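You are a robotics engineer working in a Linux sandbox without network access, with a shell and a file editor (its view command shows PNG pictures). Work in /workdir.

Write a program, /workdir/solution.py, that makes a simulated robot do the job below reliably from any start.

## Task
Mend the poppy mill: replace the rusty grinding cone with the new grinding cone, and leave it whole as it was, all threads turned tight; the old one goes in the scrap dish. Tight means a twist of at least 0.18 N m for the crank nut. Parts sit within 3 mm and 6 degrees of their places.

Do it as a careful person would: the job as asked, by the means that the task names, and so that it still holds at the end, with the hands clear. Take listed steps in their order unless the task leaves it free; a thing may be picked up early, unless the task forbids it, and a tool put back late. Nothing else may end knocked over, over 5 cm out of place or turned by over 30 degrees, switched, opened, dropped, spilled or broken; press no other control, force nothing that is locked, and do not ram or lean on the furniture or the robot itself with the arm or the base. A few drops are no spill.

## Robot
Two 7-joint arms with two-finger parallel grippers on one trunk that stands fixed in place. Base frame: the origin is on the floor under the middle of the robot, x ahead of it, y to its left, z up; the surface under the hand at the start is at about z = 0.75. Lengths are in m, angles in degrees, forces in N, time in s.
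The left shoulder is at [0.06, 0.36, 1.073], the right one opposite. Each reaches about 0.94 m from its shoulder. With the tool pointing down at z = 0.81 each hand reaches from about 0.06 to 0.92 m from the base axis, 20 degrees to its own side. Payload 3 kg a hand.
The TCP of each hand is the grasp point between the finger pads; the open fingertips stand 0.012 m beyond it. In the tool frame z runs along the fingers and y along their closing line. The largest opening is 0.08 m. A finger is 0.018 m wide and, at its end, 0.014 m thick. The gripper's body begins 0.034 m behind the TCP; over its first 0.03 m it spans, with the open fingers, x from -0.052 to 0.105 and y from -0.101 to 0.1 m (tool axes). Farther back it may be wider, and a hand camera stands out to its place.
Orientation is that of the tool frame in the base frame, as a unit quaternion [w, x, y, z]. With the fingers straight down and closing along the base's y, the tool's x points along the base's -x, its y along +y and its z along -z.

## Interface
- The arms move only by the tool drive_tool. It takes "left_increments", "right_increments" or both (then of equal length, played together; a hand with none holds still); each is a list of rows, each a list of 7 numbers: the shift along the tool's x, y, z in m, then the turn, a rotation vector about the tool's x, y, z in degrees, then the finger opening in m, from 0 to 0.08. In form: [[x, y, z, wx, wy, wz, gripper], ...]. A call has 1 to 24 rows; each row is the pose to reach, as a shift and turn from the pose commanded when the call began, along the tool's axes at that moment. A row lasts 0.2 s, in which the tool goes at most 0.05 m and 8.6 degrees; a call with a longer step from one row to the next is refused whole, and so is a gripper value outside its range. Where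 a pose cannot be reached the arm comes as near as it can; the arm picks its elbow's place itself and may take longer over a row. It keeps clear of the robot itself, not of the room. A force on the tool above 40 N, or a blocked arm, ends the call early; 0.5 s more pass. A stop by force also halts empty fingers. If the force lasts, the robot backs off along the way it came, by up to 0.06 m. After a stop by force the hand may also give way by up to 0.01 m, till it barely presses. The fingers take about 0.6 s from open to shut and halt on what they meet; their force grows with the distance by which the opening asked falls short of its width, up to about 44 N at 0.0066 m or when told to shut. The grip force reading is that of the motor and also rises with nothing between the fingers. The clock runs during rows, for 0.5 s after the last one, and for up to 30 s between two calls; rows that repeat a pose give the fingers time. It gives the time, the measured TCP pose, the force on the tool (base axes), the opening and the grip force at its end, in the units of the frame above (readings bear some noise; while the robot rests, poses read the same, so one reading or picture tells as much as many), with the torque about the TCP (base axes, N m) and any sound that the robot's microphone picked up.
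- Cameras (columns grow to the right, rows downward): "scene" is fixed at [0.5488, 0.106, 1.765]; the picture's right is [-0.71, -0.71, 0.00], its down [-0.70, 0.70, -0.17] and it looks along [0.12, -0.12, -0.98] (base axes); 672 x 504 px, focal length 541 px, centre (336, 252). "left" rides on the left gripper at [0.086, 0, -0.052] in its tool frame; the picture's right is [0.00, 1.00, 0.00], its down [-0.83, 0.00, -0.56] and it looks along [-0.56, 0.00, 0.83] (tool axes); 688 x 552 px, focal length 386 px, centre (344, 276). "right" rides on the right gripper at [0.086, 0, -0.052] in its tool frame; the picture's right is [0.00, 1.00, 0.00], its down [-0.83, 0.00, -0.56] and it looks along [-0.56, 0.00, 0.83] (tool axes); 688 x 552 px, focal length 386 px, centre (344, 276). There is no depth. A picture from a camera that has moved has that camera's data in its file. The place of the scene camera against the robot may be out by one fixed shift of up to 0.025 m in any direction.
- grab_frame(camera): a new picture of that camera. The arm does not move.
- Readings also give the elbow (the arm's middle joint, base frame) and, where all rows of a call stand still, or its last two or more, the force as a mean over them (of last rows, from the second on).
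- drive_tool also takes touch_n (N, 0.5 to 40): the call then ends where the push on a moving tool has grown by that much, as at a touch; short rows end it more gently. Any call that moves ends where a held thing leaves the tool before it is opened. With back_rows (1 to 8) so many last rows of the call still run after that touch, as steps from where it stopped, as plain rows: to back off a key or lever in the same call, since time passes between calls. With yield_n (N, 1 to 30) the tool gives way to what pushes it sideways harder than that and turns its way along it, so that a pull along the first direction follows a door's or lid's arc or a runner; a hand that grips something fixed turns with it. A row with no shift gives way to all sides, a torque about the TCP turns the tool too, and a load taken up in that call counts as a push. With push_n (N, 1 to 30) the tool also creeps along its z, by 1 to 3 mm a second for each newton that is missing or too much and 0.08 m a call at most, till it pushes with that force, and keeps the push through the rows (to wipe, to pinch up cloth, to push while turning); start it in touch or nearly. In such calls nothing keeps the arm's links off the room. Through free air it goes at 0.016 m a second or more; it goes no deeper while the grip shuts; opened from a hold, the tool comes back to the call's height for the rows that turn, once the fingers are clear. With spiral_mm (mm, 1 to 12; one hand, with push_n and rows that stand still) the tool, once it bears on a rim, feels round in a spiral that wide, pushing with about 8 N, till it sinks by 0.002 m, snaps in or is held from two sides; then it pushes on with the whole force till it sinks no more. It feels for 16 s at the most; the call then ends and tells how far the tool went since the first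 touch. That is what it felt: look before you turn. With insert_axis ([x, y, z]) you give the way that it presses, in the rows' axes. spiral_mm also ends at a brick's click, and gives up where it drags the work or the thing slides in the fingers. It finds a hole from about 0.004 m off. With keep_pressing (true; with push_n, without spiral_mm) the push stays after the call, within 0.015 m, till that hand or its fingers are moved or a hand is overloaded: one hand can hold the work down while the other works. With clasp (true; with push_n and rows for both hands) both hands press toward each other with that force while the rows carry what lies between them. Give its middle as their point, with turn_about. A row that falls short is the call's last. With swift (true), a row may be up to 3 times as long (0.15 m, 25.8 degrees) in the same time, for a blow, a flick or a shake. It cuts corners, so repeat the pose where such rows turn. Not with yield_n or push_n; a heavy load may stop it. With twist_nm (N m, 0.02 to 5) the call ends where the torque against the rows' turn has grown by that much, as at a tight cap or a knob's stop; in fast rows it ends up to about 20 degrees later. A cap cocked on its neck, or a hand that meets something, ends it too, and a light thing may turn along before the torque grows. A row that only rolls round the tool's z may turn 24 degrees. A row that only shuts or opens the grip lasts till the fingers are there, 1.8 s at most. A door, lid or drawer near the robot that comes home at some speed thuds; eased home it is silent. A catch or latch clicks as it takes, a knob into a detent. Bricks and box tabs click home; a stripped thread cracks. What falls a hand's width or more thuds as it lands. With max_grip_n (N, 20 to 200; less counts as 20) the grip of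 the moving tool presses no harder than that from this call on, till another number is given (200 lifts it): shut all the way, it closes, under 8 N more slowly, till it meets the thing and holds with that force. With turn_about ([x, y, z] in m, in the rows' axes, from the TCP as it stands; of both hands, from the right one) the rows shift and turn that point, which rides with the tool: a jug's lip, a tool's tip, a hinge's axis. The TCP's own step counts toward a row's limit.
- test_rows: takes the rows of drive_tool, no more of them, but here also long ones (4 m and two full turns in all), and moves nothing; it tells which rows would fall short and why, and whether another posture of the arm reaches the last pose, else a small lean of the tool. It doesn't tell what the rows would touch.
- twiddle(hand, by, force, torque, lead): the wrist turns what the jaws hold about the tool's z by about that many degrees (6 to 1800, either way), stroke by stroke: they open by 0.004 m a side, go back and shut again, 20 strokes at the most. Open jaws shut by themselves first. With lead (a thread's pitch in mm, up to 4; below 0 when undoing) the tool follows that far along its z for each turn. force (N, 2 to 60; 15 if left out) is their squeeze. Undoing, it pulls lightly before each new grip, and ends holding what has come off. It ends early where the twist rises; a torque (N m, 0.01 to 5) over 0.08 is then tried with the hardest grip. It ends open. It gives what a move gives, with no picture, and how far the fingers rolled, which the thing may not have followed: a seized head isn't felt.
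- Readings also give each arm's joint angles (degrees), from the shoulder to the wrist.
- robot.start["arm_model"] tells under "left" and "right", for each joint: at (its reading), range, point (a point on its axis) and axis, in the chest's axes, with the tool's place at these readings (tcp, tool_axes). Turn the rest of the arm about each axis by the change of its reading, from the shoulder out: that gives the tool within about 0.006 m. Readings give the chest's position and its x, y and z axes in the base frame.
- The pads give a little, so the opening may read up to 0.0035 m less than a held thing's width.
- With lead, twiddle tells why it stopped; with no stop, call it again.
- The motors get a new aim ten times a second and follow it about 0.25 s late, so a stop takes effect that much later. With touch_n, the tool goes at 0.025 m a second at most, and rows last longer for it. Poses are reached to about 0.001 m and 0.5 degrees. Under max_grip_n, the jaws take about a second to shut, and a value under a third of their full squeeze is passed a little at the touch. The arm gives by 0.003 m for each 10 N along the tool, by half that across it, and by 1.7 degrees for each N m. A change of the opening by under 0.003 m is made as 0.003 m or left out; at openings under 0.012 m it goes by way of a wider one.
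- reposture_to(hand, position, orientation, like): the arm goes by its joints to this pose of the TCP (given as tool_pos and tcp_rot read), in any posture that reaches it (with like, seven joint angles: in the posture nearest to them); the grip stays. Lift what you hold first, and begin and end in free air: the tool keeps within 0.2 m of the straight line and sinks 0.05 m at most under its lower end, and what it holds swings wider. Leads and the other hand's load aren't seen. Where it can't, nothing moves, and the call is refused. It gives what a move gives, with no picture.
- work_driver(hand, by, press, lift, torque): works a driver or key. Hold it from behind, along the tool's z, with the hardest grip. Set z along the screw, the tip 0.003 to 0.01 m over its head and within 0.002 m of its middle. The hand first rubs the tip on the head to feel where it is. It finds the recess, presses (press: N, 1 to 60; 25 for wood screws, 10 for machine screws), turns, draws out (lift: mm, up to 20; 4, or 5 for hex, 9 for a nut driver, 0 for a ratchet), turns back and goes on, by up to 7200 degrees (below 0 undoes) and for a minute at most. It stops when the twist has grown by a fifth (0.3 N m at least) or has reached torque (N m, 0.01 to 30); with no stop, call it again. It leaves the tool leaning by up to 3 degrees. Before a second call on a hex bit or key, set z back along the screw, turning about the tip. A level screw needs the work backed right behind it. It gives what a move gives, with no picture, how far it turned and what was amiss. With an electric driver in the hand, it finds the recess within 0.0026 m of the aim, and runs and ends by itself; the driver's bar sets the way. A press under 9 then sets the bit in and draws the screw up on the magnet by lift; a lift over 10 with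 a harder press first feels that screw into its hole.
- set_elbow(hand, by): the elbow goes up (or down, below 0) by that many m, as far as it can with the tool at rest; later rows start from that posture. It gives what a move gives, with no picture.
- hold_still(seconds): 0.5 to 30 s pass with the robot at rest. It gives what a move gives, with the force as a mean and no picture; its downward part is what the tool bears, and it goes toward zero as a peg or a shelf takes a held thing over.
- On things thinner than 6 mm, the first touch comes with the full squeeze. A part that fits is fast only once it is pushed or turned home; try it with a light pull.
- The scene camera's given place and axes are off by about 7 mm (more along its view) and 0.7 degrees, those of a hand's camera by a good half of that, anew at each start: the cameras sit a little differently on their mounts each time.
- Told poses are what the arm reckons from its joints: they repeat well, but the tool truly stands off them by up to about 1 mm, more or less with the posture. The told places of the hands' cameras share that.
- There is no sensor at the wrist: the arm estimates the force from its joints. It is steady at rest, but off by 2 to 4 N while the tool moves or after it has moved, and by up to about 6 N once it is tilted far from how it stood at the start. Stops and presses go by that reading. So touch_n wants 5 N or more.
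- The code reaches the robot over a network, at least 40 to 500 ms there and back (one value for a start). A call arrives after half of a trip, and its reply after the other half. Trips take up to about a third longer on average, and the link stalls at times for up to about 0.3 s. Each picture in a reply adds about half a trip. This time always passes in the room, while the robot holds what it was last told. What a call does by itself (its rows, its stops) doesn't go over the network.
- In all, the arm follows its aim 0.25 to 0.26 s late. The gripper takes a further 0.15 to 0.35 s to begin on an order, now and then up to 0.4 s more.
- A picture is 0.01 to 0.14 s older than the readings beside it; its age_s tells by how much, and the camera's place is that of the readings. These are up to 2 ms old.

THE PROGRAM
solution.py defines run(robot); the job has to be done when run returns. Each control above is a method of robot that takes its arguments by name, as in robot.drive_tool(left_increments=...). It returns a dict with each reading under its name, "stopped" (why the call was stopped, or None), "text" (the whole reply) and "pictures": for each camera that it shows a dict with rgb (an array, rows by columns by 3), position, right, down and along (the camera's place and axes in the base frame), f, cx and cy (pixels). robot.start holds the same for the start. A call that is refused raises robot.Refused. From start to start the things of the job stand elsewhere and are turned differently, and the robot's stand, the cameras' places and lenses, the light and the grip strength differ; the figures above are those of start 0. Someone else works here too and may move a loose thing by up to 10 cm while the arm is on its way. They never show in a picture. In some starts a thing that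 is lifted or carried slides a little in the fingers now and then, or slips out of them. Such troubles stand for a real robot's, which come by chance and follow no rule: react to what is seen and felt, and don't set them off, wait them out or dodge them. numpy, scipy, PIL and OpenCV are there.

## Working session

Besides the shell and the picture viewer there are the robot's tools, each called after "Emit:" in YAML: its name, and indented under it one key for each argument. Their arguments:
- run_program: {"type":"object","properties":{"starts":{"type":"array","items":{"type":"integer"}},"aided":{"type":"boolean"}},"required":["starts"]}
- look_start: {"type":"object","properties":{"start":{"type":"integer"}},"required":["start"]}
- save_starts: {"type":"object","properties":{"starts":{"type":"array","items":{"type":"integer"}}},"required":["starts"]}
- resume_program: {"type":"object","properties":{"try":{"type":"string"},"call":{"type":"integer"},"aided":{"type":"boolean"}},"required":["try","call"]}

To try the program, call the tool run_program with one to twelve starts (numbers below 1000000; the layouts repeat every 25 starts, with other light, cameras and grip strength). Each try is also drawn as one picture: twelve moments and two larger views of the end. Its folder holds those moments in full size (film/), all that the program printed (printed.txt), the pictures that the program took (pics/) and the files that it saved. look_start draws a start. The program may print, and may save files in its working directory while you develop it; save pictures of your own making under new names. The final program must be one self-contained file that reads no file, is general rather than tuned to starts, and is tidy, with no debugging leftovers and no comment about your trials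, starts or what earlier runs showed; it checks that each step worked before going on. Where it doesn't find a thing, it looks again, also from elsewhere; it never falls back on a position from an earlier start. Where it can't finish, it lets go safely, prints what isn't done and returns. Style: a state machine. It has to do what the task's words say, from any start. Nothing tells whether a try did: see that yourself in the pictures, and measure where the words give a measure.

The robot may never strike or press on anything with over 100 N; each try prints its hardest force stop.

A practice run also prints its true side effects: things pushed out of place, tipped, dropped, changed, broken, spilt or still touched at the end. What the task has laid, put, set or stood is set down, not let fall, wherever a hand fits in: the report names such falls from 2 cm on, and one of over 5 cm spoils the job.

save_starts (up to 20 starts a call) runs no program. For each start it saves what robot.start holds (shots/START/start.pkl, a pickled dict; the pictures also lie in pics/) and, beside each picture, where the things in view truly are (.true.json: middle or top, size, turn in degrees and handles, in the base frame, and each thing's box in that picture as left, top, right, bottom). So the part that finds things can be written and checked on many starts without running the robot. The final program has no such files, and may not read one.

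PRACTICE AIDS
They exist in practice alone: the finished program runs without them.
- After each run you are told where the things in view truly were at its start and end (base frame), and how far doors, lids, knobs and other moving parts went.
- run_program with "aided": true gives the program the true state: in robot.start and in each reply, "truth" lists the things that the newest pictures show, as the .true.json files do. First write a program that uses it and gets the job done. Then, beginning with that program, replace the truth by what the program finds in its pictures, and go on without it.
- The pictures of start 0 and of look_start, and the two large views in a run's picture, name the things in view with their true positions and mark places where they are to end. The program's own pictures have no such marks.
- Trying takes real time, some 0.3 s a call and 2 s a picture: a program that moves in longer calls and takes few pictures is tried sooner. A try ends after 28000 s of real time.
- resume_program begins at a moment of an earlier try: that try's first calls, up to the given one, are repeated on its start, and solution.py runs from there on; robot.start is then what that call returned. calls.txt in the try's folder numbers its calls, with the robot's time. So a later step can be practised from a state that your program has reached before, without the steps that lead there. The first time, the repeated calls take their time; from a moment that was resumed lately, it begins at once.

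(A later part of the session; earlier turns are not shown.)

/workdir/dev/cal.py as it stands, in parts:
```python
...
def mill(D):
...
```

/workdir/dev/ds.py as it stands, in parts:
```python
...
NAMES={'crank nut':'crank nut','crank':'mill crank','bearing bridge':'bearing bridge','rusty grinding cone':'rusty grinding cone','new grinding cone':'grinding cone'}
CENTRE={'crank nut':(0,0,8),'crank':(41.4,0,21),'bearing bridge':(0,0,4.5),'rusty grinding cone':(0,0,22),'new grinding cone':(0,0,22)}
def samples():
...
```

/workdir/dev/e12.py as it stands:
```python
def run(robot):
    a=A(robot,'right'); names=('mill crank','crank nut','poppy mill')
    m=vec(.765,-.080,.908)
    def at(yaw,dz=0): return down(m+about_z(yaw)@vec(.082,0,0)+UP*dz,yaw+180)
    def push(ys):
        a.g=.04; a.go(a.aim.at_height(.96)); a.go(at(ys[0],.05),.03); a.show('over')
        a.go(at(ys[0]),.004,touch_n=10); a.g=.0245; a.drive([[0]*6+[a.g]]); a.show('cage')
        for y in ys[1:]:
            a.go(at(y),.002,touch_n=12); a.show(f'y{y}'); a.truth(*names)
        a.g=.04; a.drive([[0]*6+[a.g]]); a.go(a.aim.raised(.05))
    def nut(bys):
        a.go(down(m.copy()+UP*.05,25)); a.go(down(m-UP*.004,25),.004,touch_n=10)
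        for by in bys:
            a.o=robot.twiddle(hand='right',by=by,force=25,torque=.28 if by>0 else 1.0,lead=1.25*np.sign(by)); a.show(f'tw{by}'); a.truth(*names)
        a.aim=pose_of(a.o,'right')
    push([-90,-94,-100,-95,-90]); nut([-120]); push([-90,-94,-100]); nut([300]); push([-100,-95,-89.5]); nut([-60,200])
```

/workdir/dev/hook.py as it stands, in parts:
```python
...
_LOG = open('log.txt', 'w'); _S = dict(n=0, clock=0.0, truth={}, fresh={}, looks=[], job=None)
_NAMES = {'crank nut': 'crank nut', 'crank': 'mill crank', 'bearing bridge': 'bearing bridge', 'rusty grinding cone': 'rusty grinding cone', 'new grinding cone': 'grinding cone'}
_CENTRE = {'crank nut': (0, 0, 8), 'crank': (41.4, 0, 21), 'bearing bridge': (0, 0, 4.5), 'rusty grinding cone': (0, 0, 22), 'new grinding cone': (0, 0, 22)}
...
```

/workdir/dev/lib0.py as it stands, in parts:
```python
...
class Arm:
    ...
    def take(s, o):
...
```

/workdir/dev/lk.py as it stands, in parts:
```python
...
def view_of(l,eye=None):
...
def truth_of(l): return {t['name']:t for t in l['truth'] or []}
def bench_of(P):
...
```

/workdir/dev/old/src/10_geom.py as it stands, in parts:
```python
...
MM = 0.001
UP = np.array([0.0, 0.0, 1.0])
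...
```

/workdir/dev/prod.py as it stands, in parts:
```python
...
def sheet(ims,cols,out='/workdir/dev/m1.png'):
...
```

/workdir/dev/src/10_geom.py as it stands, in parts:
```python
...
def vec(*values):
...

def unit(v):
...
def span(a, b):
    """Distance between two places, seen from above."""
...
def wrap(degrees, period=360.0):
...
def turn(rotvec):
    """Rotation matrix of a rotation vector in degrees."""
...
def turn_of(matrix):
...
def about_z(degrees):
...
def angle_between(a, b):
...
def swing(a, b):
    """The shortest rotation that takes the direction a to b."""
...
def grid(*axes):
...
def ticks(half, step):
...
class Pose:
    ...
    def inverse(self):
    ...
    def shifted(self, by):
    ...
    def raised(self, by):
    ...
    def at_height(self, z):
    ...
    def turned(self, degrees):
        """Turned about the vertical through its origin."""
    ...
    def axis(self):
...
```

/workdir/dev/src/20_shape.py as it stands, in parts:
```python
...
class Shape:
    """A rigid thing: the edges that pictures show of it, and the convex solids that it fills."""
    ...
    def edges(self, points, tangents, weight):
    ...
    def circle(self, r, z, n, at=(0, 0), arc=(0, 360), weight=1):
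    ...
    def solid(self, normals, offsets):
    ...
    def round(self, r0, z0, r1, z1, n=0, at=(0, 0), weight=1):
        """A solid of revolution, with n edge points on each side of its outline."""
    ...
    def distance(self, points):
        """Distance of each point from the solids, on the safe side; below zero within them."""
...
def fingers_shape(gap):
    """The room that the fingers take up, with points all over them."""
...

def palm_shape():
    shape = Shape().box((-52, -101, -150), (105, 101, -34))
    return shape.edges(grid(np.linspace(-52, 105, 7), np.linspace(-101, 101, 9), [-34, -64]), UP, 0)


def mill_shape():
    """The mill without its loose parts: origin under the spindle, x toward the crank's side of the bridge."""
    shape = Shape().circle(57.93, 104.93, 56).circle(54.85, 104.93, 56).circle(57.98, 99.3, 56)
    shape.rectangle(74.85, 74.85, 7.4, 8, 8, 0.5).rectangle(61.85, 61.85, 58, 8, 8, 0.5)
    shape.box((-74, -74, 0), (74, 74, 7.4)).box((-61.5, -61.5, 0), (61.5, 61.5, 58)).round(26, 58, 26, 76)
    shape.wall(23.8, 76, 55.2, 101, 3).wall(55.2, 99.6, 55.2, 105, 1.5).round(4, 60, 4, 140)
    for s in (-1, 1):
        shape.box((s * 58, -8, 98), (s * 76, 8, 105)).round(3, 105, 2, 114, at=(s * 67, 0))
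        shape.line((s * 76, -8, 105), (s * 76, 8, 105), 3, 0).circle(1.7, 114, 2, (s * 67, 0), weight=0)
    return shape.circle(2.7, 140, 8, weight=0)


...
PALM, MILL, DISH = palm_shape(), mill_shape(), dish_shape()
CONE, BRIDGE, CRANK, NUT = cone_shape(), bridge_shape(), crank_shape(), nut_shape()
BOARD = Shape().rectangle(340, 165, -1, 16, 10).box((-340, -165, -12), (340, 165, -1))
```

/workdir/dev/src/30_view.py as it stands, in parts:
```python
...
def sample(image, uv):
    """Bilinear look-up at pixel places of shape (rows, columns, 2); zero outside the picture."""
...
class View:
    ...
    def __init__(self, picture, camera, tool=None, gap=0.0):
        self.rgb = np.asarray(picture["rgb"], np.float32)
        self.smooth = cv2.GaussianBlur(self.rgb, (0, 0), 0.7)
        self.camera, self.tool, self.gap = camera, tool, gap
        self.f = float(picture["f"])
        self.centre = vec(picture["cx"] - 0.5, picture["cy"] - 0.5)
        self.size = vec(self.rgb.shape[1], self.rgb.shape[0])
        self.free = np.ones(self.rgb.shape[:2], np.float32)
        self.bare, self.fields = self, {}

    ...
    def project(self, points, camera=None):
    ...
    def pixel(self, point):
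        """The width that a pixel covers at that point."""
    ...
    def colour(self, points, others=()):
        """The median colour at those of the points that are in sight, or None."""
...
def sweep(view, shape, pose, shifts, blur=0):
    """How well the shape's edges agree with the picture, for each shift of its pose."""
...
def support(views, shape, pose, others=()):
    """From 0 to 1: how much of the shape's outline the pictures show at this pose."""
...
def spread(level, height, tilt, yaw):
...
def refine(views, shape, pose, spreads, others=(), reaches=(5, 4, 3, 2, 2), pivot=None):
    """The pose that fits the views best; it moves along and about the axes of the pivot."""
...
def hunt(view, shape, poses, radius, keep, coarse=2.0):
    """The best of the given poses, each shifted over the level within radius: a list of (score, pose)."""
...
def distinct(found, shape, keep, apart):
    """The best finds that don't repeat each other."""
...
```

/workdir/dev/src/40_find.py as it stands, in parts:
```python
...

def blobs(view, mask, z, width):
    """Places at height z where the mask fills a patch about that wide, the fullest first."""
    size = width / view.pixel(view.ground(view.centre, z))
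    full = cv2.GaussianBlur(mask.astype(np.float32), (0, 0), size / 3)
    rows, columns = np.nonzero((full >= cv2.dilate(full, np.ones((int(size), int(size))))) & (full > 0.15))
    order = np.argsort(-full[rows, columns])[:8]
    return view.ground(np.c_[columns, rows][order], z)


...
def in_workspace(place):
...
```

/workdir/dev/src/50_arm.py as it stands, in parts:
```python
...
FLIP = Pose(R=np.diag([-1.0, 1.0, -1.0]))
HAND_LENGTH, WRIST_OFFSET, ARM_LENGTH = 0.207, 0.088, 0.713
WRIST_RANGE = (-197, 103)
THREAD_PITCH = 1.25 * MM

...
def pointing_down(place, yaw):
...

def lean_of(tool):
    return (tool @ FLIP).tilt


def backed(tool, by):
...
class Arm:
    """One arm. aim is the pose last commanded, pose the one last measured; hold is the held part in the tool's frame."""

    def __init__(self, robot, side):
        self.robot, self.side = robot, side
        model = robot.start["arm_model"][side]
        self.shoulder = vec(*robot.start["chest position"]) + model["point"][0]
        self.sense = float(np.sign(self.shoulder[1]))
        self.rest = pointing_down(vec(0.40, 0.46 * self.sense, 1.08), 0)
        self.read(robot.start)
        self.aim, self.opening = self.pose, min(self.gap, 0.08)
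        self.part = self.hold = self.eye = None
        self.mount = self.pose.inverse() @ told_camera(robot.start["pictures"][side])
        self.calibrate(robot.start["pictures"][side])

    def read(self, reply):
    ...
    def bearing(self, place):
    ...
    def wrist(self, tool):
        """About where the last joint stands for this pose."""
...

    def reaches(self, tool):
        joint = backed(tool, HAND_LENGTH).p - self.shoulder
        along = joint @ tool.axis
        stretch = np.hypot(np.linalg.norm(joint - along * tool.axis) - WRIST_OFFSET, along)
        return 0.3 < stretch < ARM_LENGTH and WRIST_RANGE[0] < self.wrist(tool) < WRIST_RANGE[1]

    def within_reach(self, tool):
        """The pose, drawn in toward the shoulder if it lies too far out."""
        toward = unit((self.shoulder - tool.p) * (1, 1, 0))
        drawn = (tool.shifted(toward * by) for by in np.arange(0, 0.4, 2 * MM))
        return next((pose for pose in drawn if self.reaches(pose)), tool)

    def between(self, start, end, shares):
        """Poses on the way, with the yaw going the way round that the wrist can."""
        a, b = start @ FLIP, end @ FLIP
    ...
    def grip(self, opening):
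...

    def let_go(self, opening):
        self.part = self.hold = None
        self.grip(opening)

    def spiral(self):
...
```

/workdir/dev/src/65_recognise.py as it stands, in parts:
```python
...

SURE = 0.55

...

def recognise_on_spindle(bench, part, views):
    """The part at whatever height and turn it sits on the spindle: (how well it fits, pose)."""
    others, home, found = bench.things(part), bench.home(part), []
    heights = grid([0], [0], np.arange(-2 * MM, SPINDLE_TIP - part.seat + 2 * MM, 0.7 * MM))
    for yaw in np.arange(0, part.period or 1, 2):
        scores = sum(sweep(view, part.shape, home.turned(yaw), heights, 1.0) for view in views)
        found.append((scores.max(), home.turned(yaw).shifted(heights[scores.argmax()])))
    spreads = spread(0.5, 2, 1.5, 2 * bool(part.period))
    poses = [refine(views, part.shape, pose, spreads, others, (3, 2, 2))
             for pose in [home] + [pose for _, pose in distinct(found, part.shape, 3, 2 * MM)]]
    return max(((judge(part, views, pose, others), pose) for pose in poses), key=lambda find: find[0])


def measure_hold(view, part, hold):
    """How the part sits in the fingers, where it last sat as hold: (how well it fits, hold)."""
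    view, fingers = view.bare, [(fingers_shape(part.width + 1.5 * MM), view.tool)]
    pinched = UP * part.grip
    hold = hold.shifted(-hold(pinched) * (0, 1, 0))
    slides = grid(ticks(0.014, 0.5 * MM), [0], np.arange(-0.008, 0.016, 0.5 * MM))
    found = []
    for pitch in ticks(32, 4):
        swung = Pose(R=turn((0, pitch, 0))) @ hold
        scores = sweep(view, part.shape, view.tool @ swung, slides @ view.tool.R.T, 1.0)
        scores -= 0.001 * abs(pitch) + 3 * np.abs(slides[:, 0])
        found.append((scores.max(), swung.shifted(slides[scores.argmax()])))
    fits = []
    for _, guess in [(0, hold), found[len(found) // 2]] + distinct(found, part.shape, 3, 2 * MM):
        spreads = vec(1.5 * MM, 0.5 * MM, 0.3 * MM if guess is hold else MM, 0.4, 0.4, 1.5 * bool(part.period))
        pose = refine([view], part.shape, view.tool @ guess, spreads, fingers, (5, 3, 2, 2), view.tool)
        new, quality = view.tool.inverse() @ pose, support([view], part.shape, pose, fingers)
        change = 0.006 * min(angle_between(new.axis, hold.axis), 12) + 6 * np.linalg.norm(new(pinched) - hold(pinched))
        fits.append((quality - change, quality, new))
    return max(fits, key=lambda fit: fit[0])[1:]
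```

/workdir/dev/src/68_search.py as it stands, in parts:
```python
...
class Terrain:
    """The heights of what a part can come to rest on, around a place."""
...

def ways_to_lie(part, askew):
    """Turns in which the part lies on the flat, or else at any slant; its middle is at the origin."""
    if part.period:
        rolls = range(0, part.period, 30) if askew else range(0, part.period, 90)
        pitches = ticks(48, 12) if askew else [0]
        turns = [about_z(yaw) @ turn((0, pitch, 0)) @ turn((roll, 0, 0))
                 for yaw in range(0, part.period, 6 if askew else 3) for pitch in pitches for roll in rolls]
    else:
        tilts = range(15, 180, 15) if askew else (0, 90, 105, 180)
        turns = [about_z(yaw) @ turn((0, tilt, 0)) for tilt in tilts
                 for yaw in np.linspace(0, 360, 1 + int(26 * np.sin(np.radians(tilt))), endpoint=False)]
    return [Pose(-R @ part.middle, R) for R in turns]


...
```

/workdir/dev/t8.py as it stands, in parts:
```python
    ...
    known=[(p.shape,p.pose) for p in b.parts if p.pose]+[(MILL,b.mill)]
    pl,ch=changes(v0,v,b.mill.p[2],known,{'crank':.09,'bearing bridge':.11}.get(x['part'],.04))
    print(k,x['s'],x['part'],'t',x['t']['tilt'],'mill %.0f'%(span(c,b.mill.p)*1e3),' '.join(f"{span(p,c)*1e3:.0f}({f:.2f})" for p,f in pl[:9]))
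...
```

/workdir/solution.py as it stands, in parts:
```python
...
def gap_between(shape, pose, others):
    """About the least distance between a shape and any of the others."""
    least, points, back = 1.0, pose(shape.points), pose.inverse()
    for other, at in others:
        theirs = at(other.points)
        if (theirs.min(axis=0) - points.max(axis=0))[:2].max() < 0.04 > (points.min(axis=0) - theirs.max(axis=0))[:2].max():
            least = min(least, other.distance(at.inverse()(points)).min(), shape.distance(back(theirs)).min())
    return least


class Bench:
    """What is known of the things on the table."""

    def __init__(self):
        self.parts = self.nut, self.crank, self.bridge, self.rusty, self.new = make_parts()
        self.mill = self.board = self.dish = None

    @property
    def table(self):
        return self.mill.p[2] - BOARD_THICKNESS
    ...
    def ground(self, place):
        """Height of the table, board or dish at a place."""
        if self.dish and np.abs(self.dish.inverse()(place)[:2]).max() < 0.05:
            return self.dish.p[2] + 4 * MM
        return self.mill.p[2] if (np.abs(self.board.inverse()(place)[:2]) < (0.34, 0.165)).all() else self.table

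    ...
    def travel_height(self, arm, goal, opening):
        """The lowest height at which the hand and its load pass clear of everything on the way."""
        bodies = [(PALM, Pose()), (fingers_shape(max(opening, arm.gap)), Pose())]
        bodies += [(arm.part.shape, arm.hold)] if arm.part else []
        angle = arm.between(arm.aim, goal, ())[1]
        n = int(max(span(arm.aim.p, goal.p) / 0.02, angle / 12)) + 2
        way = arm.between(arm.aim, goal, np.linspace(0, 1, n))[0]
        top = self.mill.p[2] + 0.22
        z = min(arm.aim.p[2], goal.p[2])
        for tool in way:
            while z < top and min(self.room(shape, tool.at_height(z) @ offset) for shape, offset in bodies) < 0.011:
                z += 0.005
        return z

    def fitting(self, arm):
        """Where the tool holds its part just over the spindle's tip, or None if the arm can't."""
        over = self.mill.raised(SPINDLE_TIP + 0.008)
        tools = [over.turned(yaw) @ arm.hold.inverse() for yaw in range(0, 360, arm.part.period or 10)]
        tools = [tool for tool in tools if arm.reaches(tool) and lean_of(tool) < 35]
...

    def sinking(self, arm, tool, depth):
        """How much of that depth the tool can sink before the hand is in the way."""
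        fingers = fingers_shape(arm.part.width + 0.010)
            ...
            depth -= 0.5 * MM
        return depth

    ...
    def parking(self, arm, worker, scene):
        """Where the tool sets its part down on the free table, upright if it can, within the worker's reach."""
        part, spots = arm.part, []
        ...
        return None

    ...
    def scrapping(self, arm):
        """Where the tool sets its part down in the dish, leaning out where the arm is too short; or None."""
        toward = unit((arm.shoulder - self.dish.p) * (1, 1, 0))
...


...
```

```bash
cd /workdir/dev/src; python - <<'EOF'
import re
p='20_shape.py'; s=open(p).read()
old=s[s.index('def palm_shape():'):s.index('def mill_shape():')]
new='''def palm_shape():
    """The gripper's body with its camera, and the wrist behind it."""
    bevels = [(-0.82, 0, 0.57), (0.62, 0, 0.79), (0, 0.64, 0.77), (0, -0.64, 0.77)]
    shape = Shape().solid(np.vstack([np.eye(3), -np.eye(3), bevels]), vec(105, 101, -34, 52, 101, 150, 18, 21, 34, 34))
    for z, low, high, half in ((-34, -46, 78, 93), (-43, -52, 89, 101), (-56, -52, 105, 101), (-90, -52, 105, 101)):
        shape.edges(grid(np.linspace(low, high, 7), np.linspace(-half, half, 9), [z]), UP, 0)
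    return shape.round(65, -290, 65, -120).circle(65, -120, 12).circle(65, -205, 12).circle(65, -290, 12)


'''
s=s.replace(old,new); open(p,'w').write(s)

p='50_arm.py'; s=open(p).read()
s=s.replace('''HAND_LENGTH, WRIST_OFFSET, ARM_LENGTH = 0.207, 0.088, 0.713
WRIST_RANGE = (-197, 103)
''','''UPPER_ARM, FOREARM, WRIST_OFFSET, HAND_LENGTH = 0.3266, 0.3928, 0.088, 0.207
STRETCH_RANGE, WRIST_RANGE, LEAST_BEND = (0.3, 0.713), (-197, 103), -6
''')
s=s.replace('''    """One arm. aim is the pose last commanded, pose the one last measured; hold is the held part in the tool's frame."""
''','''    """One arm. aim is the pose last commanded, pose the one last measured.

    It may hold a part by one of its handles; hold is then the part's pose in the tool's frame.
    """
''')
s=s.replace('''        self.part = self.hold = self.eye = None
''','''        self.part = self.handle = self.hold = self.eye = None
        self.beyond = []
''')
old=s[s.index('    def reaches(self, tool):'):s.index('    def within_reach(self, tool):')]
new='''    def reaches(self, tool):
        joint = tool.p - HAND_LENGTH * tool.axis - self.shoulder
        along = joint @ tool.axis
        across = np.linalg.norm(joint - along * tool.axis) - WRIST_OFFSET
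        stretch = np.hypot(across, along)
        if not STRETCH_RANGE[0] < stretch < STRETCH_RANGE[1]:
            return False
        forearm = np.arccos((FOREARM ** 2 + stretch ** 2 - UPPER_ARM ** 2) / (2 * FOREARM * stretch))
        margin = 0.5 * lean_of(tool)
        return np.degrees(np.arctan2(across, along) - forearm) > LEAST_BEND \\
            and WRIST_RANGE[0] + margin < self.wrist(tool) < WRIST_RANGE[1] - margin \\
            and not any(alike(tool.at_height(pose.p[2]), pose, 0.05, 12) for pose in self.beyond)

'''
s=s.replace(old,new)
s=s.replace('''def lean_of(tool):
    return (tool @ FLIP).tilt
''','''def lean_of(tool):
    return float(np.degrees(np.arccos(np.clip(-tool.axis[2], -1, 1))))
''')
s=s.replace('''            short &= np.linalg.norm(self.pose.p - self.aim.p) > 3 * MM or \\
                np.linalg.norm(turn_of(self.pose.R.T @ self.aim.R)) > 2
            self.aim = self.pose
        if self.part and ("left the tool" in stopped or self.gap < 0.6 * self.part.width):
''','''            short = short and not alike(self.pose, self.aim, 3 * MM, 2)
            if short and lean_of(self.aim) > 10:
                self.beyond.append(self.aim)
            self.aim = self.pose
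        if self.part and ("left the tool" in stopped or self.gap < 0.6 * self.handle.width):
''')
s=s.replace('''    def let_go(self, opening):
        self.part = self.hold = None
        self.grip(opening)
''','''    def take(self, part, handle):
        self.part, self.handle, self.hold = part, handle, self.pose.inverse() @ part.pose
        part.lose()

    def let_go(self, wider):
        self.part = self.hold = None
        self.grip(self.handle.width + wider)
''')
open(p,'w').write(s)

p='10_geom.py'; s=open(p).read()
s+='''

def alike(a, b, distance, degrees):
    return np.linalg.norm(a.p - b.p) < distance and (a.R * b.R).sum() > 1 + 2 * np.cos(np.radians(degrees))
'''
open(p,'w').write(s)
EOF
cat > 60_plan.py <<'EOF'


# ---------------------------------------------------------------- the parts and where the hands fit in

SPINDLE_TIP = 0.140
BOARD_THICKNESS = 0.012
KNOB = vec(82, 0, 32) * MM
HOVER = 0.045
CLEARANCE = 1.2 * MM
STRAIGHT = 12
MOST_LEAN = 52
SIDEWAYS = vec(0, 1, 0)


class Handle:
    """Where the fingers can close on a part, given in mm: spots that lie midway between the pads.

    They close along the given direction, or else any way across the part's axis, with the TCP short of the spots.
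    """

    def __init__(self, spots, width, short, closing=None):
        self.spots, self.width, self.short, self.closing = spots * MM, width * MM, short * MM, closing
        self.middle = self.spots.mean(axis=0)

    def is_pinched(self, hold):
        x, _, z = hold(self.spots).T
        return np.count_nonzero((np.abs(x) < 8 * MM) & (z > -7 * MM) & (z < 12 * MM)) >= 5


class Part:
    """A loose part. It goes on the mill by its first handle; seat is the height of its foot there."""

    def __init__(self, name, shape, seat, middle, handles, period=None, colour=None):
        self.name, self.shape, self.handles, self.period, self.colour = name, shape, handles, period, colour
        self.seat, self.middle = seat * MM, vec(*middle) * MM
        self.core = Shape().circle(7, 0, 12).points + (KNOB if shape is CRANK else self.middle)
        self.pose = self.last_seen = None
        self.spurned = []

    def lose(self):
        self.last_seen, self.pose = self.pose or self.last_seen, None

    def as_before(self, pose, before):
        """Of the poses that look the same, the one that is most upright and turned most as before."""
        if self.period != 180:
            return pose
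        same = [pose @ Pose(self.middle, turn(180 * axis)) @ Pose(-self.middle) for axis in np.eye(4, 3)]
        return max(same, key=lambda other: 100 * other.axis[2] + other.R[:, 0] @ before.R[:, 0])


def make_parts():
    def post(x, low, high):
        return grid([x], [0], np.arange(low + 0.5, high))

    def ring(r, z):
        return Shape().circle(r, z, 12).points / MM

    nut = [Handle(post(0, 6, 16), 27.2, 3), Handle(ring(6, 8), 16, 3, UP)]
    crank = [Handle(post(0, 0, 14), 22, 7, SIDEWAYS), Handle(post(82, 17, 35), 23.6, 3), Handle(ring(8, 7), 14, 3, UP)]
    bridge = [Handle(post(x, 0, 9), 22, 6, SIDEWAYS) for x in (0, -30, 30, -55, 55)]
    bridge += [Handle(grid([x], ticks(10, 2), [4.5]), 9, 4, UP) for x in (-15, 15)]
    cone = [Handle(post(0, 22, 44), 18, 6), Handle(ring(6.5, 22), 44, 3, UP), Handle(post(0, -2, 4), 41, 5)]
    return (Part("crank nut", NUT, 128, (0, 0, 9), nut, None, lambda r, g, b: max(r, g, b) < 0.45 and r < 1.7 * b + 0.05),
            Part("crank", CRANK, 114, (41, 0, 12), crank, 360, lambda r, g, b: r > 1.5 * g),
            Part("bearing bridge", BRIDGE, 105, (0, 0, 4.5), bridge, 180),
            Part("rusty grinding cone", CONE, 60, (0, 0, 16), cone, None, lambda r, g, b: r > 1.4 * g or r < 0.15),
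            Part("new grinding cone", CONE, 60, (0, 0, 16), cone, None, lambda r, g, b: r < 1.75 * g))


def gap_between(shape, pose, others):
    """About the least distance between a shape and any of the others."""
    least, points, back = 1.0, pose(shape.points), pose.inverse()
    for other, at in others:
        theirs = at(other.points)
        if (theirs.min(axis=0) - points.max(axis=0))[:2].max() < 0.04 > (points.min(axis=0) - theirs.max(axis=0))[:2].max():
            least = min(least, other.distance(at.inverse()(points)).min(), shape.distance(back(theirs)).min())
    return least


def grasp_choices(part, righting):
    """Ways to close on a part as (cost, handle, tool pose); it costs to have to set it down, and more if not upright."""
    pose = part.pose
    for handle in part.handles:
        if handle.closing is None:
            closings = [pose.R @ about_z(yaw - pose.yaw)[:, 1] for yaw in range(0, 360, 15)]
            level = unit(np.cross(UP, pose.axis))
            closings += [level, -level] if 5 < pose.tilt < 175 else []
        else:
            closings = [pose.R @ handle.closing, -pose.R @ handle.closing]
        for closing in (closing for closing in closings if abs(closing[2]) < 0.7):
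            down = unit(closing * closing[2] - UP)
            straight = [] if handle.closing is UP else [-pose.axis]
            for along in straight + [turn(closing * pitch) @ down for pitch in ticks(50, 5)]:
                tool = Pose(pose(handle.middle) - handle.short * along, np.c_[np.cross(closing, along), closing, along])
                askew, lean = angle_between(-along, pose.axis), lean_of(tool)
                if handle is part.handles[0] and askew < STRAIGHT:
                    cost = 0.05 * askew
                else:
                    camera_up = max(0.0, unit((tool.R.T @ pose.axis)[:2])[0])
                    cost = 1.2 + 0.003 * askew + 0.05 * righting * max(0.0, askew - 45 - 20 * camera_up)
                    cost += 0.4 * (handle.closing is UP) + 8 * abs(handle.middle[0]) * (part.shape is BRIDGE)
                if lean < MOST_LEAN:
                    yield cost + 0.02 * lean, handle, tool


class Bench:
    """What is known of the things on the table."""

    def __init__(self):
        self.parts = self.nut, self.crank, self.bridge, self.rusty, self.new = make_parts()
        self.mill = self.board = self.dish = None

    @property
    def table(self):
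        return self.mill.p[2] - BOARD_THICKNESS

    def loose(self, *without):
        return [(part.shape, part.pose) for part in self.parts if part.pose and part not in without]

    def things(self, *without):
        fixed = [(MILL, self.mill), (BOARD, self.board), (DISH, self.dish)]
        return [(shape, pose) for shape, pose in fixed if pose] + self.loose(*without)

    def home(self, part):
        return self.mill.raised(part.seat)

    def move_mill(self, mill):
        for part in self.parts:
            if self.on_spindle(part):
                part.pose = mill @ self.mill.inverse() @ part.pose
        self.mill = mill

    def on_spindle(self, part):
        return bool(part.pose) and span(part.pose.p, self.mill.p) < 5 * MM and part.pose.tilt < 15 \
            and part.pose.p[2] < self.mill.p[2] + SPINDLE_TIP

    def seated(self, part):
        return self.on_spindle(part) and abs(part.pose.p[2] - self.home(part).p[2]) < 2.2 * MM and part.pose.tilt < 4.5

    def at_home(self, part):
        return self.seated(part) and (not part.period or abs(wrap(part.pose.yaw - self.mill.yaw, part.period)) < 3.5)

    def in_dish(self, part):
        x, y, z = self.dish.inverse()(part.pose(part.middle))
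        return max(abs(x), abs(y)) < 0.04 and z < 0.03

    def clear_of_mill(self, part):
        return gap_between(part.shape, part.pose, [(MILL, self.mill.raised(z)) for z in (0, 0.02)]) > 0.005

    def ground(self, place):
        """Height of the table, board or dish at a place."""
        if self.dish and np.abs(self.dish.inverse()(place)[:2]).max() < 0.05:
            return self.dish.p[2] + 4 * MM
        return self.mill.p[2] if (np.abs(self.board.inverse()(place)[:2]) < (0.34, 0.165)).all() else self.table

    def room(self, shape, pose, *without):
        return min(gap_between(shape, pose, self.things(*without)), pose(shape.points)[:, 2].min() - self.table)

    def hand_room(self, tool, fingers, *without):
        return min(self.room(fingers, tool, *without), self.room(PALM, tool, *without))

    def travel_height(self, arm, goal, opening):
        """The lowest height at which the hand and its load pass clear of everything on the way."""
        bodies = [(PALM, Pose()), (fingers_shape(max(opening, arm.gap)), Pose())]
        bodies += [(arm.part.shape, arm.hold)] if arm.part else []
        angle = arm.between(arm.aim, goal, ())[1]
        n = int(max(span(arm.aim.p, goal.p) / 0.02, angle / 12)) + 2
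        way = arm.between(arm.aim, goal, np.linspace(0, 1, n))[0]
        top = self.mill.p[2] + 0.25
        z = min(arm.aim.p[2], goal.p[2])
        for tool in way:
            while z < top and min(self.room(shape, tool.at_height(z) @ offset) for shape, offset in bodies) < 0.011:
                z += 0.005
        return z

    # ---- taking

    def plan_grasp(self, part, arms, clearance=CLEARANCE):
        """The best of the arms' grasps as (arm, handle, tool pose, opening), or None; the first arm is preferred."""
        best, least = None, np.inf
        for cost, handle, tool in sorted(grasp_choices(part, part is not self.rusty), key=lambda choice: choice[0]):
            if cost >= least:
                break
            efforts = [self.effort(arm, part, handle, tool) + 0.6 * rank for rank, arm in enumerate(arms)]
            for wider, penalty in ((0.020, 0.0), (0.010, 0.5), (0.005, 1.0)):
                total = cost + min(efforts) + penalty
                cleared = total < least and self.clear_grasp(part, handle, tool, handle.width + wider, clearance)
                if cleared and total + cleared[1] < least:
                    best, least = (arms[np.argmin(efforts)], handle, cleared[0], handle.width + wider), total + cleared[1]
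        return best

    def effort(self, arm, part, handle, tool):
        """A cost for the arm to get to a grasp, and with it to the mill."""
        if not all(arm.reaches(pose) for pose in (tool, backed(tool, HOVER), tool.raised(0.04))) \
                or any(arm is other and alike(tool, failed, 0.015, 9) for other, failed in part.spurned):
            return np.inf
        fitting = self.home(part) @ part.pose.inverse() @ tool
        unfit = part.period and handle is part.handles[0] and lean_of(fitting) < STRAIGHT and not arm.reaches(fitting)
        return abs(arm.wrist(tool) - arm.wrist(arm.aim)) / 600 + abs(arm.wrist(tool) + 20) / 500 + 1.1 * bool(unfit)

    def clear_grasp(self, part, handle, tool, opening, clearance):
        """The grasp raised till the hand is clear, and a cost for what it lacks in depth and room; or None."""
        fingers, shut = fingers_shape(opening), fingers_shape(handle.width + 2 * MM)
        rise = 0.0
        while handle.is_pinched(tool.raised(rise).inverse() @ part.pose):
            grasp = tool.raised(rise)
            lack = clearance - self.room(fingers, grasp, part)
            if lack <= 0:
                palm = self.room(PALM, grasp)
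                lack = max(clearance - palm, -gap_between(shut, grasp, [(part.shape, part.pose)]))
            if lack <= 0:
                if min(self.hand_room(backed(grasp, d), fingers) for d in (0.006, 0.014, 0.025, 0.04)) < clearance - MM:
                    return None
                return grasp, 60 * rise + 60 * max(0.0, 0.012 - palm)
            rise += lack + 0.1 * MM
        return None

    def leading(self, arms):
        """An arm and its tool poses that lead the crank's knob round to its place; or None."""
        off = wrap(self.crank.pose.yaw - self.mill.yaw)
        cranks = [self.home(self.crank).turned(yaw) for yaw in np.linspace(off, 0, int(abs(off) / 2) + 2)]
        for arm, flip in itertools.product(arms, (0, 180)):
            tools = [pointing_down(crank(KNOB), crank.yaw + flip) for crank in cranks]
            if all(arm.reaches(tool) for tool in tools + [tools[0].raised(0.03), tools[-1].raised(0.03)]):
                return arm, tools
        return None

    # ---- putting

    def fitting(self, arm):
        """Where the tool holds its part just over the spindle's tip, or None if the arm can't."""
        part, over = arm.part, self.mill.raised(SPINDLE_TIP + 0.008)
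        tools = [over.turned(yaw) @ arm.hold.inverse() for yaw in range(0, 360, part.period or 10)]
        tools = [tool for tool in tools if arm.reaches(tool) and lean_of(tool) < STRAIGHT + 3]
        if not tools or arm.handle is not part.handles[0]:
            return None
        return tools[0] if part.period else min(tools, key=lambda tool: abs(arm.wrist(tool) - arm.wrist(arm.aim)))

    def sinking(self, arm, tool, depth):
        """How much of that depth the tool can sink before the hand is in the way."""
        fingers = fingers_shape(arm.handle.width + 0.010)
        while depth > 0 and self.hand_room(tool.raised(-depth), fingers) < CLEARANCE:
            depth -= 0.5 * MM
        return depth

    def set_downs(self, arm, places, tilts):
        """Tool poses that rest the held part on level places; its axis leans by the first of the tilts that will do."""
        part, fingers = arm.part, fingers_shape(arm.handle.width + 0.016)
        natural = Pose(R=FLIP.R @ arm.hold.R)
        for tilt in tilts:
            pose = Pose(R=turn(turn_of(swing(natural.axis, UP)) * max(0.0, 1 - tilt / max(natural.tilt, 1e-6))) @ natural.R)
            pose = pose.shifted(-vec(*pose(part.middle)[:2], pose(part.shape.points)[:, 2].min()))
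            tool = pose @ arm.hold.inverse()
            rise = max(0.0, -tool(fingers.points)[:, 2].min())
            if lean_of(tool) > MOST_LEAN or rise > 0.009 or tool(PALM.points)[:, 2].min() + rise < 0.006:
                continue
            for place in places:
                if part.period and pose.tilt < 30:
                    yaws = [self.mill.yaw - pose.yaw + d for d in (0, 180, 90, -90, 45, -45, 135, -135)]
                else:
                    yaws = [(arm.aim @ FLIP).yaw] + [arm.bearing(place) + d for d in (0, -90, 90, 180, -45, 45, -135, 135)]
                for yaw in yaws:
                    yield Pose(place + UP * rise, about_z(yaw)) @ tool

    def parking(self, arm, worker, scene):
        """Where the tool sets its part down on the free table, upright if it can, within the worker's reach."""
        part = arm.part
        places = grid(self.mill.p[0] - np.arange(0.19, 0.30, 0.02), self.mill.p[1] + ticks(0.26, 0.02), [self.table])
        patch = grid(ticks(0.03, 0.01), ticks(0.03, 0.01), [0])
        colours = sample(scene.smooth, scene.project(places[:, None] + patch)) + 1
        tints = colours / colours.sum(axis=2, keepdims=True)
        odd = (np.abs(tints - np.median(tints, axis=(0, 1))).sum(axis=2) > 0.12).mean(axis=1)
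        away = places - self.mill.p
        costs = np.linalg.norm(away, axis=1) + 0.3 * odd - 0.15 * worker.sense * away[:, 1]
        others = [(shape, pose) for shape, pose in self.things(part) if shape is not BOARD]
        for tool in self.set_downs(arm, places[np.argsort(costs)], range(0, 181, 5)):
            pose = tool @ arm.hold
            if arm.reaches(tool) and arm.reaches(tool.raised(0.15)) and arm.reaches(backed(tool, HOVER)) \
                    and worker.reaches(pointing_down(tool.raised(0.1).p, worker.bearing(tool.p))) \
                    and gap_between(part.shape, pose, others) > 0.039 \
                    and gap_between(part.shape, pose, [(BOARD, self.board)]) > 0.025 \
                    and gap_between(PALM, tool, self.things(part)) > 0.012:
                return tool
        return None

    def scrapping(self, arm):
        """Where the tool sets its part down in the dish, leaning out where the arm is too short; or None."""
        toward = unit((arm.shoulder - self.dish.p) * (1, 1, 0))
        fingers = fingers_shape(arm.handle.width + 0.016)
        askew = (FLIP @ arm.hold).tilt
        for inward, lean in ((0, 0), (0.012, 0), (0.012, 5), (0.015, 10), (0.015, 15)):
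            place = self.dish.p + toward * inward + UP * (4 + 0.37 * lean) * MM
            for tool in self.set_downs(arm, [place], [0] * (askew < 25) + [askew]):
                tool = Pose(place, turn(np.cross(UP, toward) * lean)) @ tool.shifted(-place)
                if arm.reaches(tool) and arm.reaches(tool.raised(0.05)) and self.room(PALM, tool) > 0.008 \
                        and self.room(fingers, tool.raised(2 * MM)) > 0:
                    return tool
        return None
EOF
```

```text
(no output)
```

```bash
cd /workdir/dev/src; python - <<'EOF'
p='65_recognise.py'; s=open(p).read()
old=s[s.index('SURE = 0.55'):s.index('def recognise_on_spindle')]
new='''SURE, CERTAIN = 0.55, 0.74


def has_colour(part, views, pose, others):
    """Whether the part shows its colour at this pose in one of the views, or is hidden in all."""
    colours = [(view.colour(pose(part.core), others), view.white) for view in views if part.colour]
    verdicts = [part.colour(*(colour + 4) / white) for colour, white in colours if colour is not None]
    return any(verdicts) or not verdicts


def judge(part, views, pose, others):
    return support(views, part.shape, pose, others) - 0.25 * (not has_colour(part, views, pose, others))


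def recognise(bench, part, views, guess, radius):
    """The part near a guess of its pose: (how well it fits, pose)."""
    others, found = bench.things(part), []
    guesses = [guess.turned(yaw) for yaw in (ticks(9, 1.5) if part.period else [0])]
    spreads = spread(3, 3, 2.5, 3) if guess.tilt > 3 else spread(4, 0.7, 0.7, 4)
    spreads[5] *= bool(part.period)
    for pose in [guess] + [pose for _, pose in hunt(views[-1], part.shape, guesses, radius, 3)]:
        pose = refine(views, part.shape, pose, spreads, others, pivot=Pose(pose(part.middle), pose.R))
        found.append((judge(part, views, pose, others), pose))
    return max(found, key=lambda find: find[0])


'''
s=s.replace(old,new)
s=s.replace('''    for yaw in np.arange(0, part.period or 1, 2):
''','''    for yaw in np.arange(-part.period / 2, part.period / 2, 2) if part.period else [0]:
''')
s=s.replace('''def measure_hold(view, part, hold):
    """How the part sits in the fingers, where it last sat as hold: (how well it fits, hold)."""
    view, fingers = view.bare, [(fingers_shape(part.width + 1.5 * MM), view.tool)]
    pinched = UP * part.grip
''','''def measure_hold(view, part, handle, hold):
    """How the part sits in the fingers, where it last sat as hold: (how well it fits, hold)."""
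    view, fingers = view.bare, [(fingers_shape(handle.width + 1.5 * MM), view.tool)]
    pinched = handle.middle - handle.short * hold.R[2]
''')
open(p,'w').write(s)
p='30_view.py'; s=open(p).read()
s=s.replace('''        self.camera, self.tool, self.gap = camera, tool, gap
''','''        self.white = np.percentile(self.rgb[::4, ::4], 95)
        self.camera, self.tool, self.gap = camera, tool, gap
''')
open(p,'w').write(s)

p='68_search.py'; s=open(p).read()
s=s[:s.index('def ways_to_lie')]
s+='''class Changes:
    """Where the scene shows other edges than it did at the start."""

    def __init__(self, before, after):
        first, last = (np.log(cv2.GaussianBlur(view.rgb, (0, 0), 1.2) + 20) for view in (before, after))
        self.view = after
        self.mask = (np.hypot(*np.gradient(last - first, axis=(0, 1))).max(axis=2) > 0.045).astype(np.uint8)

    def covered(self, things):
        mask = np.zeros_like(self.mask)
        for shape, pose in things:
            outline = cv2.convexHull(np.round(self.view.project(pose(shape.points))).astype(np.int32))
            cv2.polylines(cv2.fillConvexPoly(mask, outline, 1), [outline], True, 1, 9)
        return mask

    def places(self, z, width, known):
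        """Places at height z with a change about that wide, other than at the known things."""
        return [place for place in blobs(self.view, self.mask > self.covered(known), z, width, 0.12) if in_workspace(place)]

    def share(self, shape, pose, unknowable):
        """The share of a shape's outline that may be new in the scene."""
        mask = cv2.dilate(self.mask | self.covered(unknowable), np.ones((3, 3), np.uint8))
        uv = self.view.edges(shape, pose)[1]
        return 1 - sample(1 - mask.astype(np.float32), uv[None]).mean()


def ways_to_lie(part, askew):
    """Turns in which the part lies on the flat, or else at any slant; its middle is at the origin."""
    if part.period:
        rolls = np.arange(0, part.period, 30 if askew else 90) - 90
        pitches = ticks(48, 12) if askew else ticks(6, 6)
        turns = [about_z(yaw) @ turn((0, pitch, 0)) @ turn((roll, 0, 0))
                 for yaw in range(0, part.period, 8 if askew else 4) for pitch in pitches for roll in rolls]
    else:
        turns = [about_z(yaw) @ turn((0, tilt, 0)) for tilt in (range(0, 181, 15) if askew else (0, 42, 90, 107, 180))
                 for yaw in np.linspace(0, 360, 1 + int(26 * np.sin(np.radians(tilt))), endpoint=False)]
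    return [Pose(-R @ part.middle, R) for R in turns]


def spot(bench, part, views, place, radius, askew):
    """The likeliest poses of the part with its middle within radius of a place."""
    others = bench.things(part)
    grounds = [[thing for thing in others if thing[0] not in (CRANK, BRIDGE)]]
    if any(span(pose.p, place) < radius + 0.14 for shape, pose in others if shape in (CRANK, BRIDGE)):
        grounds.append(others)
    coarse = 6 if askew and part.period else 4
    step = coarse * views[0].pixel(place)
    places = grid(ticks(radius, step), ticks(radius, step), [0])
    places = places[np.linalg.norm(places, axis=1) <= radius] + place
    found = []
    for terrain in (Terrain(things, bench.table, place) for things in grounds):
        tries = []
        for way in ways_to_lie(part, askew):
            landings = terrain.landings(way(part.shape.points[::3]), places)
            middle = landings[len(landings) // 2]
            tries.append((way.shifted(middle), landings - middle, 0.0))
        for view in views:
            tries = [(pose, shifts, scores + sweep(view, part.shape, pose, shifts, coarse / 2)) for pose, shifts, scores in tries]
            tries = sorted(tries, key=lambda item: -item[2].max())[:max(150, len(tries) // 4)]
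        found += [(scores.max(), pose.shifted(shifts[scores.argmax()])) for pose, shifts, scores in tries]
    poses = []
    for _, pose in distinct(found, part.shape, 14, 6 * MM):
        poses.append(refine(views, part.shape, pose, spread(4, 4, 6, 6), others, (8, 6, 4, 3, 2, 2), Pose(pose(part.middle))))
    return poses
'''
open(p,'w').write(s)
p='40_find.py'; s=open(p).read()
s=s.replace('def blobs(view, mask, z, width):','def blobs(view, mask, z, width, least=0.15):').replace('(full > 0.15))','(full > least))')
open(p,'w').write(s)
EOF
cd ..; cat > t9.py <<'EOF'
from ds import *
S=samples(); ks=[int(a) for a in sys.argv[2:]] if len(sys.argv)>2 else [k for k in range(len(S)) if k%2==int(sys.argv[1])]
for k in ks:
    x=S[k]; t0=time.process_time()
    v,P=view_of(x['scene']); v0,P0=view_of(x['first']); b=bench_of(P); c=vec(*x['t']['centre']); part=[p for p in b.parts if p.name==x['part']][0]; part.pose=None
    v0.camera=v.camera
    ch=Changes(v0,v); views=[view_of(l)[0] for l in x['hands']]; views=[views[1],views[0],views[2]]
    known=b.loose()+[(MILL,b.mill)]
    width={'crank':.09,'bearing bridge':.11}.get(x['part'],.04)
    pl=ch.places(b.mill.p[2],width,known); rad=.055 if part.period else .03
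    if span(c,b.mill.p)<.07: place=b.mill.p+UP*.09; rad=.075
    else:
        place=min(pl,key=lambda p:span(p,c)) if pl else c
        if span(place,c)>rad: print(k,'NO BLOB',span(place,c)); place=c+vec(.01,.01,0)
        place=vec(*place[:2],b.ground(place))
    others=b.things(part); out=[]
    for askew in (False,True):
        fits=[(judge(part,views,p,others),ch.share(part.shape,p,[(MILL,b.mill)]),p) for p in spot(b,part,views,place,rad,askew)]
        fits.sort(key=lambda f:-f[0])
        def sh(f):
            q,s,p=f; return f"q{q:.2f} s{s:.2f} e{np.linalg.norm(p(vec(*CENTRE[part.name])*MM)-c)*1e3:.0f} t{p.tilt:.0f}"
        wrong=[f for f in fits if np.linalg.norm(f[2](vec(*CENTRE[part.name])*MM)-c)>.006 or min(abs(f[2].tilt-x['t']['tilt']),abs(180-f[2].tilt-x['t']['tilt']) if part.period==180 else 999)>10]
        out.append(sh(fits[0])+(' / wrong '+sh(wrong[0]) if wrong else '')+f' {time.process_time()-t0:.0f}s')
        if fits[0][0]>CERTAIN: break
    p=fits[0][2]; cols=[vw.colour(p(part.core),others) for vw in views]
    print(k,x['part'][:7],'T',x['t']['tilt'],' || '.join(out),[None if cl is None else tuple(int(a) for a in (cl+4)/vw.white*100) for cl,vw in zip(cols,views)] if part.colour else '',flush=True)
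EOF
export OMP_NUM_THREADS=1 OPENBLAS_NUM_THREADS=1; (python t9.py 0 > /tmp/a0.txt 2>&1 & python t9.py 1 > /tmp/a1.txt 2>&1; wait); cat /tmp/a0.txt /tmp/a1.txt | sort -k2,2 -k1,1n
```

```text
2 bearing T 171 q0.98 s1.00 e1 t9 / wrong q0.62 s0.23 e38 t92 3s 
7 bearing T 0 q1.00 s1.00 e1 t0 / wrong q0.66 s1.00 e7 t6 4s 
13 bearing T 173 q0.99 s1.00 e1 t6 / wrong q0.59 s0.92 e12 t8 3s 
18 bearing T 148 q0.97 s1.00 e3 t8 / wrong q0.97 s1.00 e3 t8 3s 
21 bearing T 0 q0.99 s1.00 e1 t0 / wrong q0.62 s1.00 e8 t6 3s 
28 bearing T 0 q0.74 s1.00 e6 t5 / wrong q0.59 s0.99 e9 t7 3s || q0.55 s0.04 e54 t90 / wrong q0.55 s0.04 e54 t90 7s 
35 bearing T 4 q0.98 s1.00 e1 t5 / wrong q0.48 s0.27 e54 t91 3s 
38 bearing T 3 q0.96 s1.00 e1 t2 / wrong q0.60 s0.98 e10 t6 3s 
0 crank n T 144 q0.52 s1.00 e64 t46 / wrong q0.52 s1.00 e64 t46 4s || q0.55 s1.00 e68 t135 / wrong q0.55 s1.00 e68 t135 11s [(25, 31, 39), (21, 28, 38), (49, 55, 63)]
1 crank T 90 q0.81 s1.00 e1 t91 / wrong q0.55 s0.93 e6 t89 13s [(75, 34, 10), (76, 35, 10), (75, 34, 10)]
5 crank n T 90 q0.80 s1.00 e0 t93 / wrong q0.67 s0.93 e4 t41 1s [(16, 13, 9), (18, 15, 13), (15, 12, 9)]
6 crank T 90 q0.88 s1.00 e1 t88 / wrong q0.51 s0.82 e8 t87 10s [(47, 20, 6), (66, 30, 10), (78, 39, 13)]
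10 crank T 90 q0.89 s1.00 e2 t92 / wrong q0.58 s0.44 e81 t94 9s [(70, 30, 8), (57, 23, 7), (68, 30, 8)]
11 crank n T 180 q0.84 s1.00 e1 t179 / wrong q0.72 s1.00 e6 t1 1s [(9, 8, 7), (7, 6, 5), (10, 10, 8)]
12 crank T 90 q0.81 s1.00 e0 t93 / wrong q0.64 s0.82 e8 t92 9s [(62, 28, 9), (44, 20, 7), (78, 38, 11)]
16 crank n T 180 q0.92 s0.98 e1 t179 / wrong q0.80 s0.99 e5 t3 1s [(14, 13, 12), (16, 14, 13), (13, 12, 11)]
17 crank T 90 q0.84 s1.00 e1 t92 / wrong q0.58 s0.69 e8 t92 9s [(46, 19, 6), (56, 23, 8), (47, 20, 7)]
19 crank n T 42 q0.98 s1.00 e1 t43 / wrong q0.74 s1.00 e4 t9 1s [(38, 37, 31), (19, 17, 13), (23, 21, 17)]
20 crank T 90 q0.85 s1.00 e1 t90 / wrong q0.57 s1.00 e8 t93 18s [(62, 26, 7), (49, 21, 6), (73, 34, 9)]
24 crank n T 42 q0.91 s1.00 e0 t42 / wrong q0.66 s1.00 e4 t7 1s [(19, 17, 14), (14, 10, 8), (19, 17, 14)]
25 crank T 90 q0.86 s1.00 e1 t90 / wrong q0.74 s1.00 e8 t90 17s [(74, 34, 9), (75, 34, 9), (69, 31, 10)]
26 crank n T 90 q0.82 s1.00 e0 t90 / wrong q0.57 s0.99 e6 t4 1s [(24, 19, 15), (22, 18, 15), (24, 15, 12)]
27 crank T 90 q0.82 s1.00 e2 t90 / wrong q0.50 s0.84 e9 t91 8s [(63, 27, 8), (53, 22, 8), (78, 36, 9)]
30 crank n T 17 q0.92 s1.00 e2 t15 / wrong q0.83 s1.00 e2 t30 1s [(40, 37, 34), (19, 17, 16), (49, 45, 41)]
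31 crank T 29 q0.67 s1.00 e32 t172 / wrong q0.67 s1.00 e32 t172 34s || q0.40 s0.74 e99 t47 / wrong q0.40 s0.74 e99 t47 92s [(72, 45, 21), (43, 28, 14), (67, 70, 70)]
33 crank n T 0 q1.00 s1.00 e1 t0 / wrong q0.80 s1.00 e3 t33 1s [(20, 17, 13), (22, 19, 15), (11, 9, 6)]
34 crank T 90 q0.83 s1.00 e1 t89 / wrong q0.72 s0.99 e6 t86 9s [(52, 21, 7), (51, 21, 7), (56, 23, 7)]
36 crank n T 90 q0.79 s1.00 e1 t90 / wrong q0.66 s1.00 e1 t101 1s [(20, 18, 16), (25, 23, 19), (8, 9, 8)]
37 crank T 90 q0.77 s1.00 e1 t90 / wrong q0.45 s0.06 e53 t94 10s [(77, 35, 10), (71, 32, 10), (84, 42, 11)]
4 new gri T 107 q0.74 s0.96 e1 t107 / wrong q0.45 s0.44 e19 t108 2s [(74, 62, 43), (65, 58, 42), (76, 59, 38)]
9 new gri T 23 q0.68 s1.00 e8 t40 / wrong q0.68 s1.00 e8 t40 2s || q0.85 s1.00 e2 t27 / wrong q0.66 s1.00 e7 t2 6s [(57, 58, 53), (65, 63, 54), (53, 50, 43)]
15 new gri T 0 q0.90 s1.00 e1 t0 / wrong q0.51 s1.00 e82 t41 2s [(60, 57, 44), (45, 43, 37), (61, 59, 48)]
23 new gri T 105 q0.87 s0.97 e1 t105 / wrong q0.55 s0.99 e2 t94 1s [(66, 60, 47), (85, 62, 31), (68, 63, 52)]
29 new gri T 0 q0.86 s1.00 e0 t0 / wrong q0.51 s0.66 e12 t110 1s [(63, 49, 40), (56, 46, 31), (71, 55, 33)]
32 new gri T 82 q0.81 s1.00 e1 t87 / wrong q0.64 s1.00 e67 t43 3s [(64, 59, 49), (76, 70, 63), (64, 59, 51)]
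40 new gri T 107 q0.86 s0.94 e1 t107 / wrong q0.51 s0.15 e43 t44 1s [(77, 65, 47), (80, 65, 44), (92, 76, 48)]
3 rusty g T 0 q0.93 s1.00 e0 t0 / wrong q0.54 s0.91 e9 t110 1s [(42, 19, 10), (36, 14, 8), (39, 18, 10)]
8 rusty g T 90 q0.84 s1.00 e1 t90 / wrong q0.66 s1.00 e5 t104 1s [(62, 28, 14), (37, 15, 7), (49, 21, 11)]
14 rusty g T 0 q0.90 s1.00 e1 t0 / wrong q0.55 s0.94 e15 t42 1s [(44, 20, 11), (45, 22, 13), (48, 23, 13)]
22 rusty g T 19 q0.67 s1.00 e8 t39 / wrong q0.67 s1.00 e8 t39 2s || q0.86 s1.00 e2 t16 / wrong q0.67 s1.00 e7 t32 6s [(39, 18, 9), (27, 11, 6), (26, 12, 7)]
39 rusty g T 39 q0.63 s1.00 e3 t44 / wrong q0.58 s1.00 e9 t108 2s || q0.63 s1.00 e3 t47 / wrong q0.57 s1.00 e10 t104 6s [(51, 20, 9), (41, 17, 8), (49, 20, 9)]
```

```bash
cd /workdir/dev; cat > t10.py <<'EOF'
from ds import *
S=samples(); ims=[]
for k in map(int,sys.argv[1:]):
    x=S[k]; v,P=view_of(x['scene']); b=bench_of(P); c=vec(*x['t']['centre'])
    print(k,x['t'],[n for n in P],[truth_of(l).get(NAMES[x['part']],{}).get('tilt') for l in [x['scene']]+x['hands']], 'rel mill',(c-b.mill.p)*1e3)
    for l in x['hands']:
        w=view_of(l)[0]; u=w.project(c); r=190 if x['part'] in('crank','bearing bridge') else 110
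        im=cv2.getRectSubPix(cv2.imread(l['file']),(2*r,2*r),tuple(map(float,u))); ims.append(cv2.resize(np.clip(255*(im/255.)**.7,0,255).astype(np.uint8),(330,330),interpolation=cv2.INTER_CUBIC))
sheet(ims,6)
EOF
python t10.py 18 28 0 31
```

```text
18 {'name': 'bearing bridge', 'centre': [0.681, -0.169, 0.772], 'size': [0.156, 0.022, 0.009], 'yaw': 92.0, 'tilt': 148, 'foot_top_z': [0.762, 0.781]} ['mill', 'board', 'dish', 'scene', 'left', 'right', 'rusty grinding cone', 'new grinding cone'] [148, 148, 148, 148] rel mill [-83.81 -88.39   9.99]
28 {'name': 'bearing bridge', 'centre': [0.685, 0.222, 0.784], 'size': [0.156, 0.022, 0.009], 'yaw': -59.0, 'tilt': 0, 'foot_top_z': [0.78, 0.789]} ['mill', 'board', 'dish', 'scene', 'left', 'right', 'rusty grinding cone', 'new grinding cone'] [0, 0, 0, 0] rel mill [-80.08 202.16  22.06]
0 {'name': 'crank nut', 'centre': [0.747, 0.035, 0.851], 'size': [0.028, 0.028, 0.016], 'yaw': -150.0, 'tilt': 144, 'foot_top_z': [0.834, 0.868]} ['mill', 'board', 'dish', 'scene', 'left', 'right', 'crank', 'bearing bridge', 'rusty grinding cone', 'new grinding cone'] [144, 144, 144, 144] rel mill [-17.66  15.27  89.23]
31 {'name': 'mill crank', 'centre': [0.737, 0.035, 0.885], 'size': [0.105, 0.023, 0.042], 'yaw': -83.0, 'tilt': 29, 'foot_top_z': [0.852, 0.918]} ['mill', 'board', 'dish', 'scene', 'left', 'right', 'bearing bridge', 'rusty grinding cone', 'new grinding cone'] [29, 29, 29, 29] rel mill [-28.14  15.44 123.15]
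```

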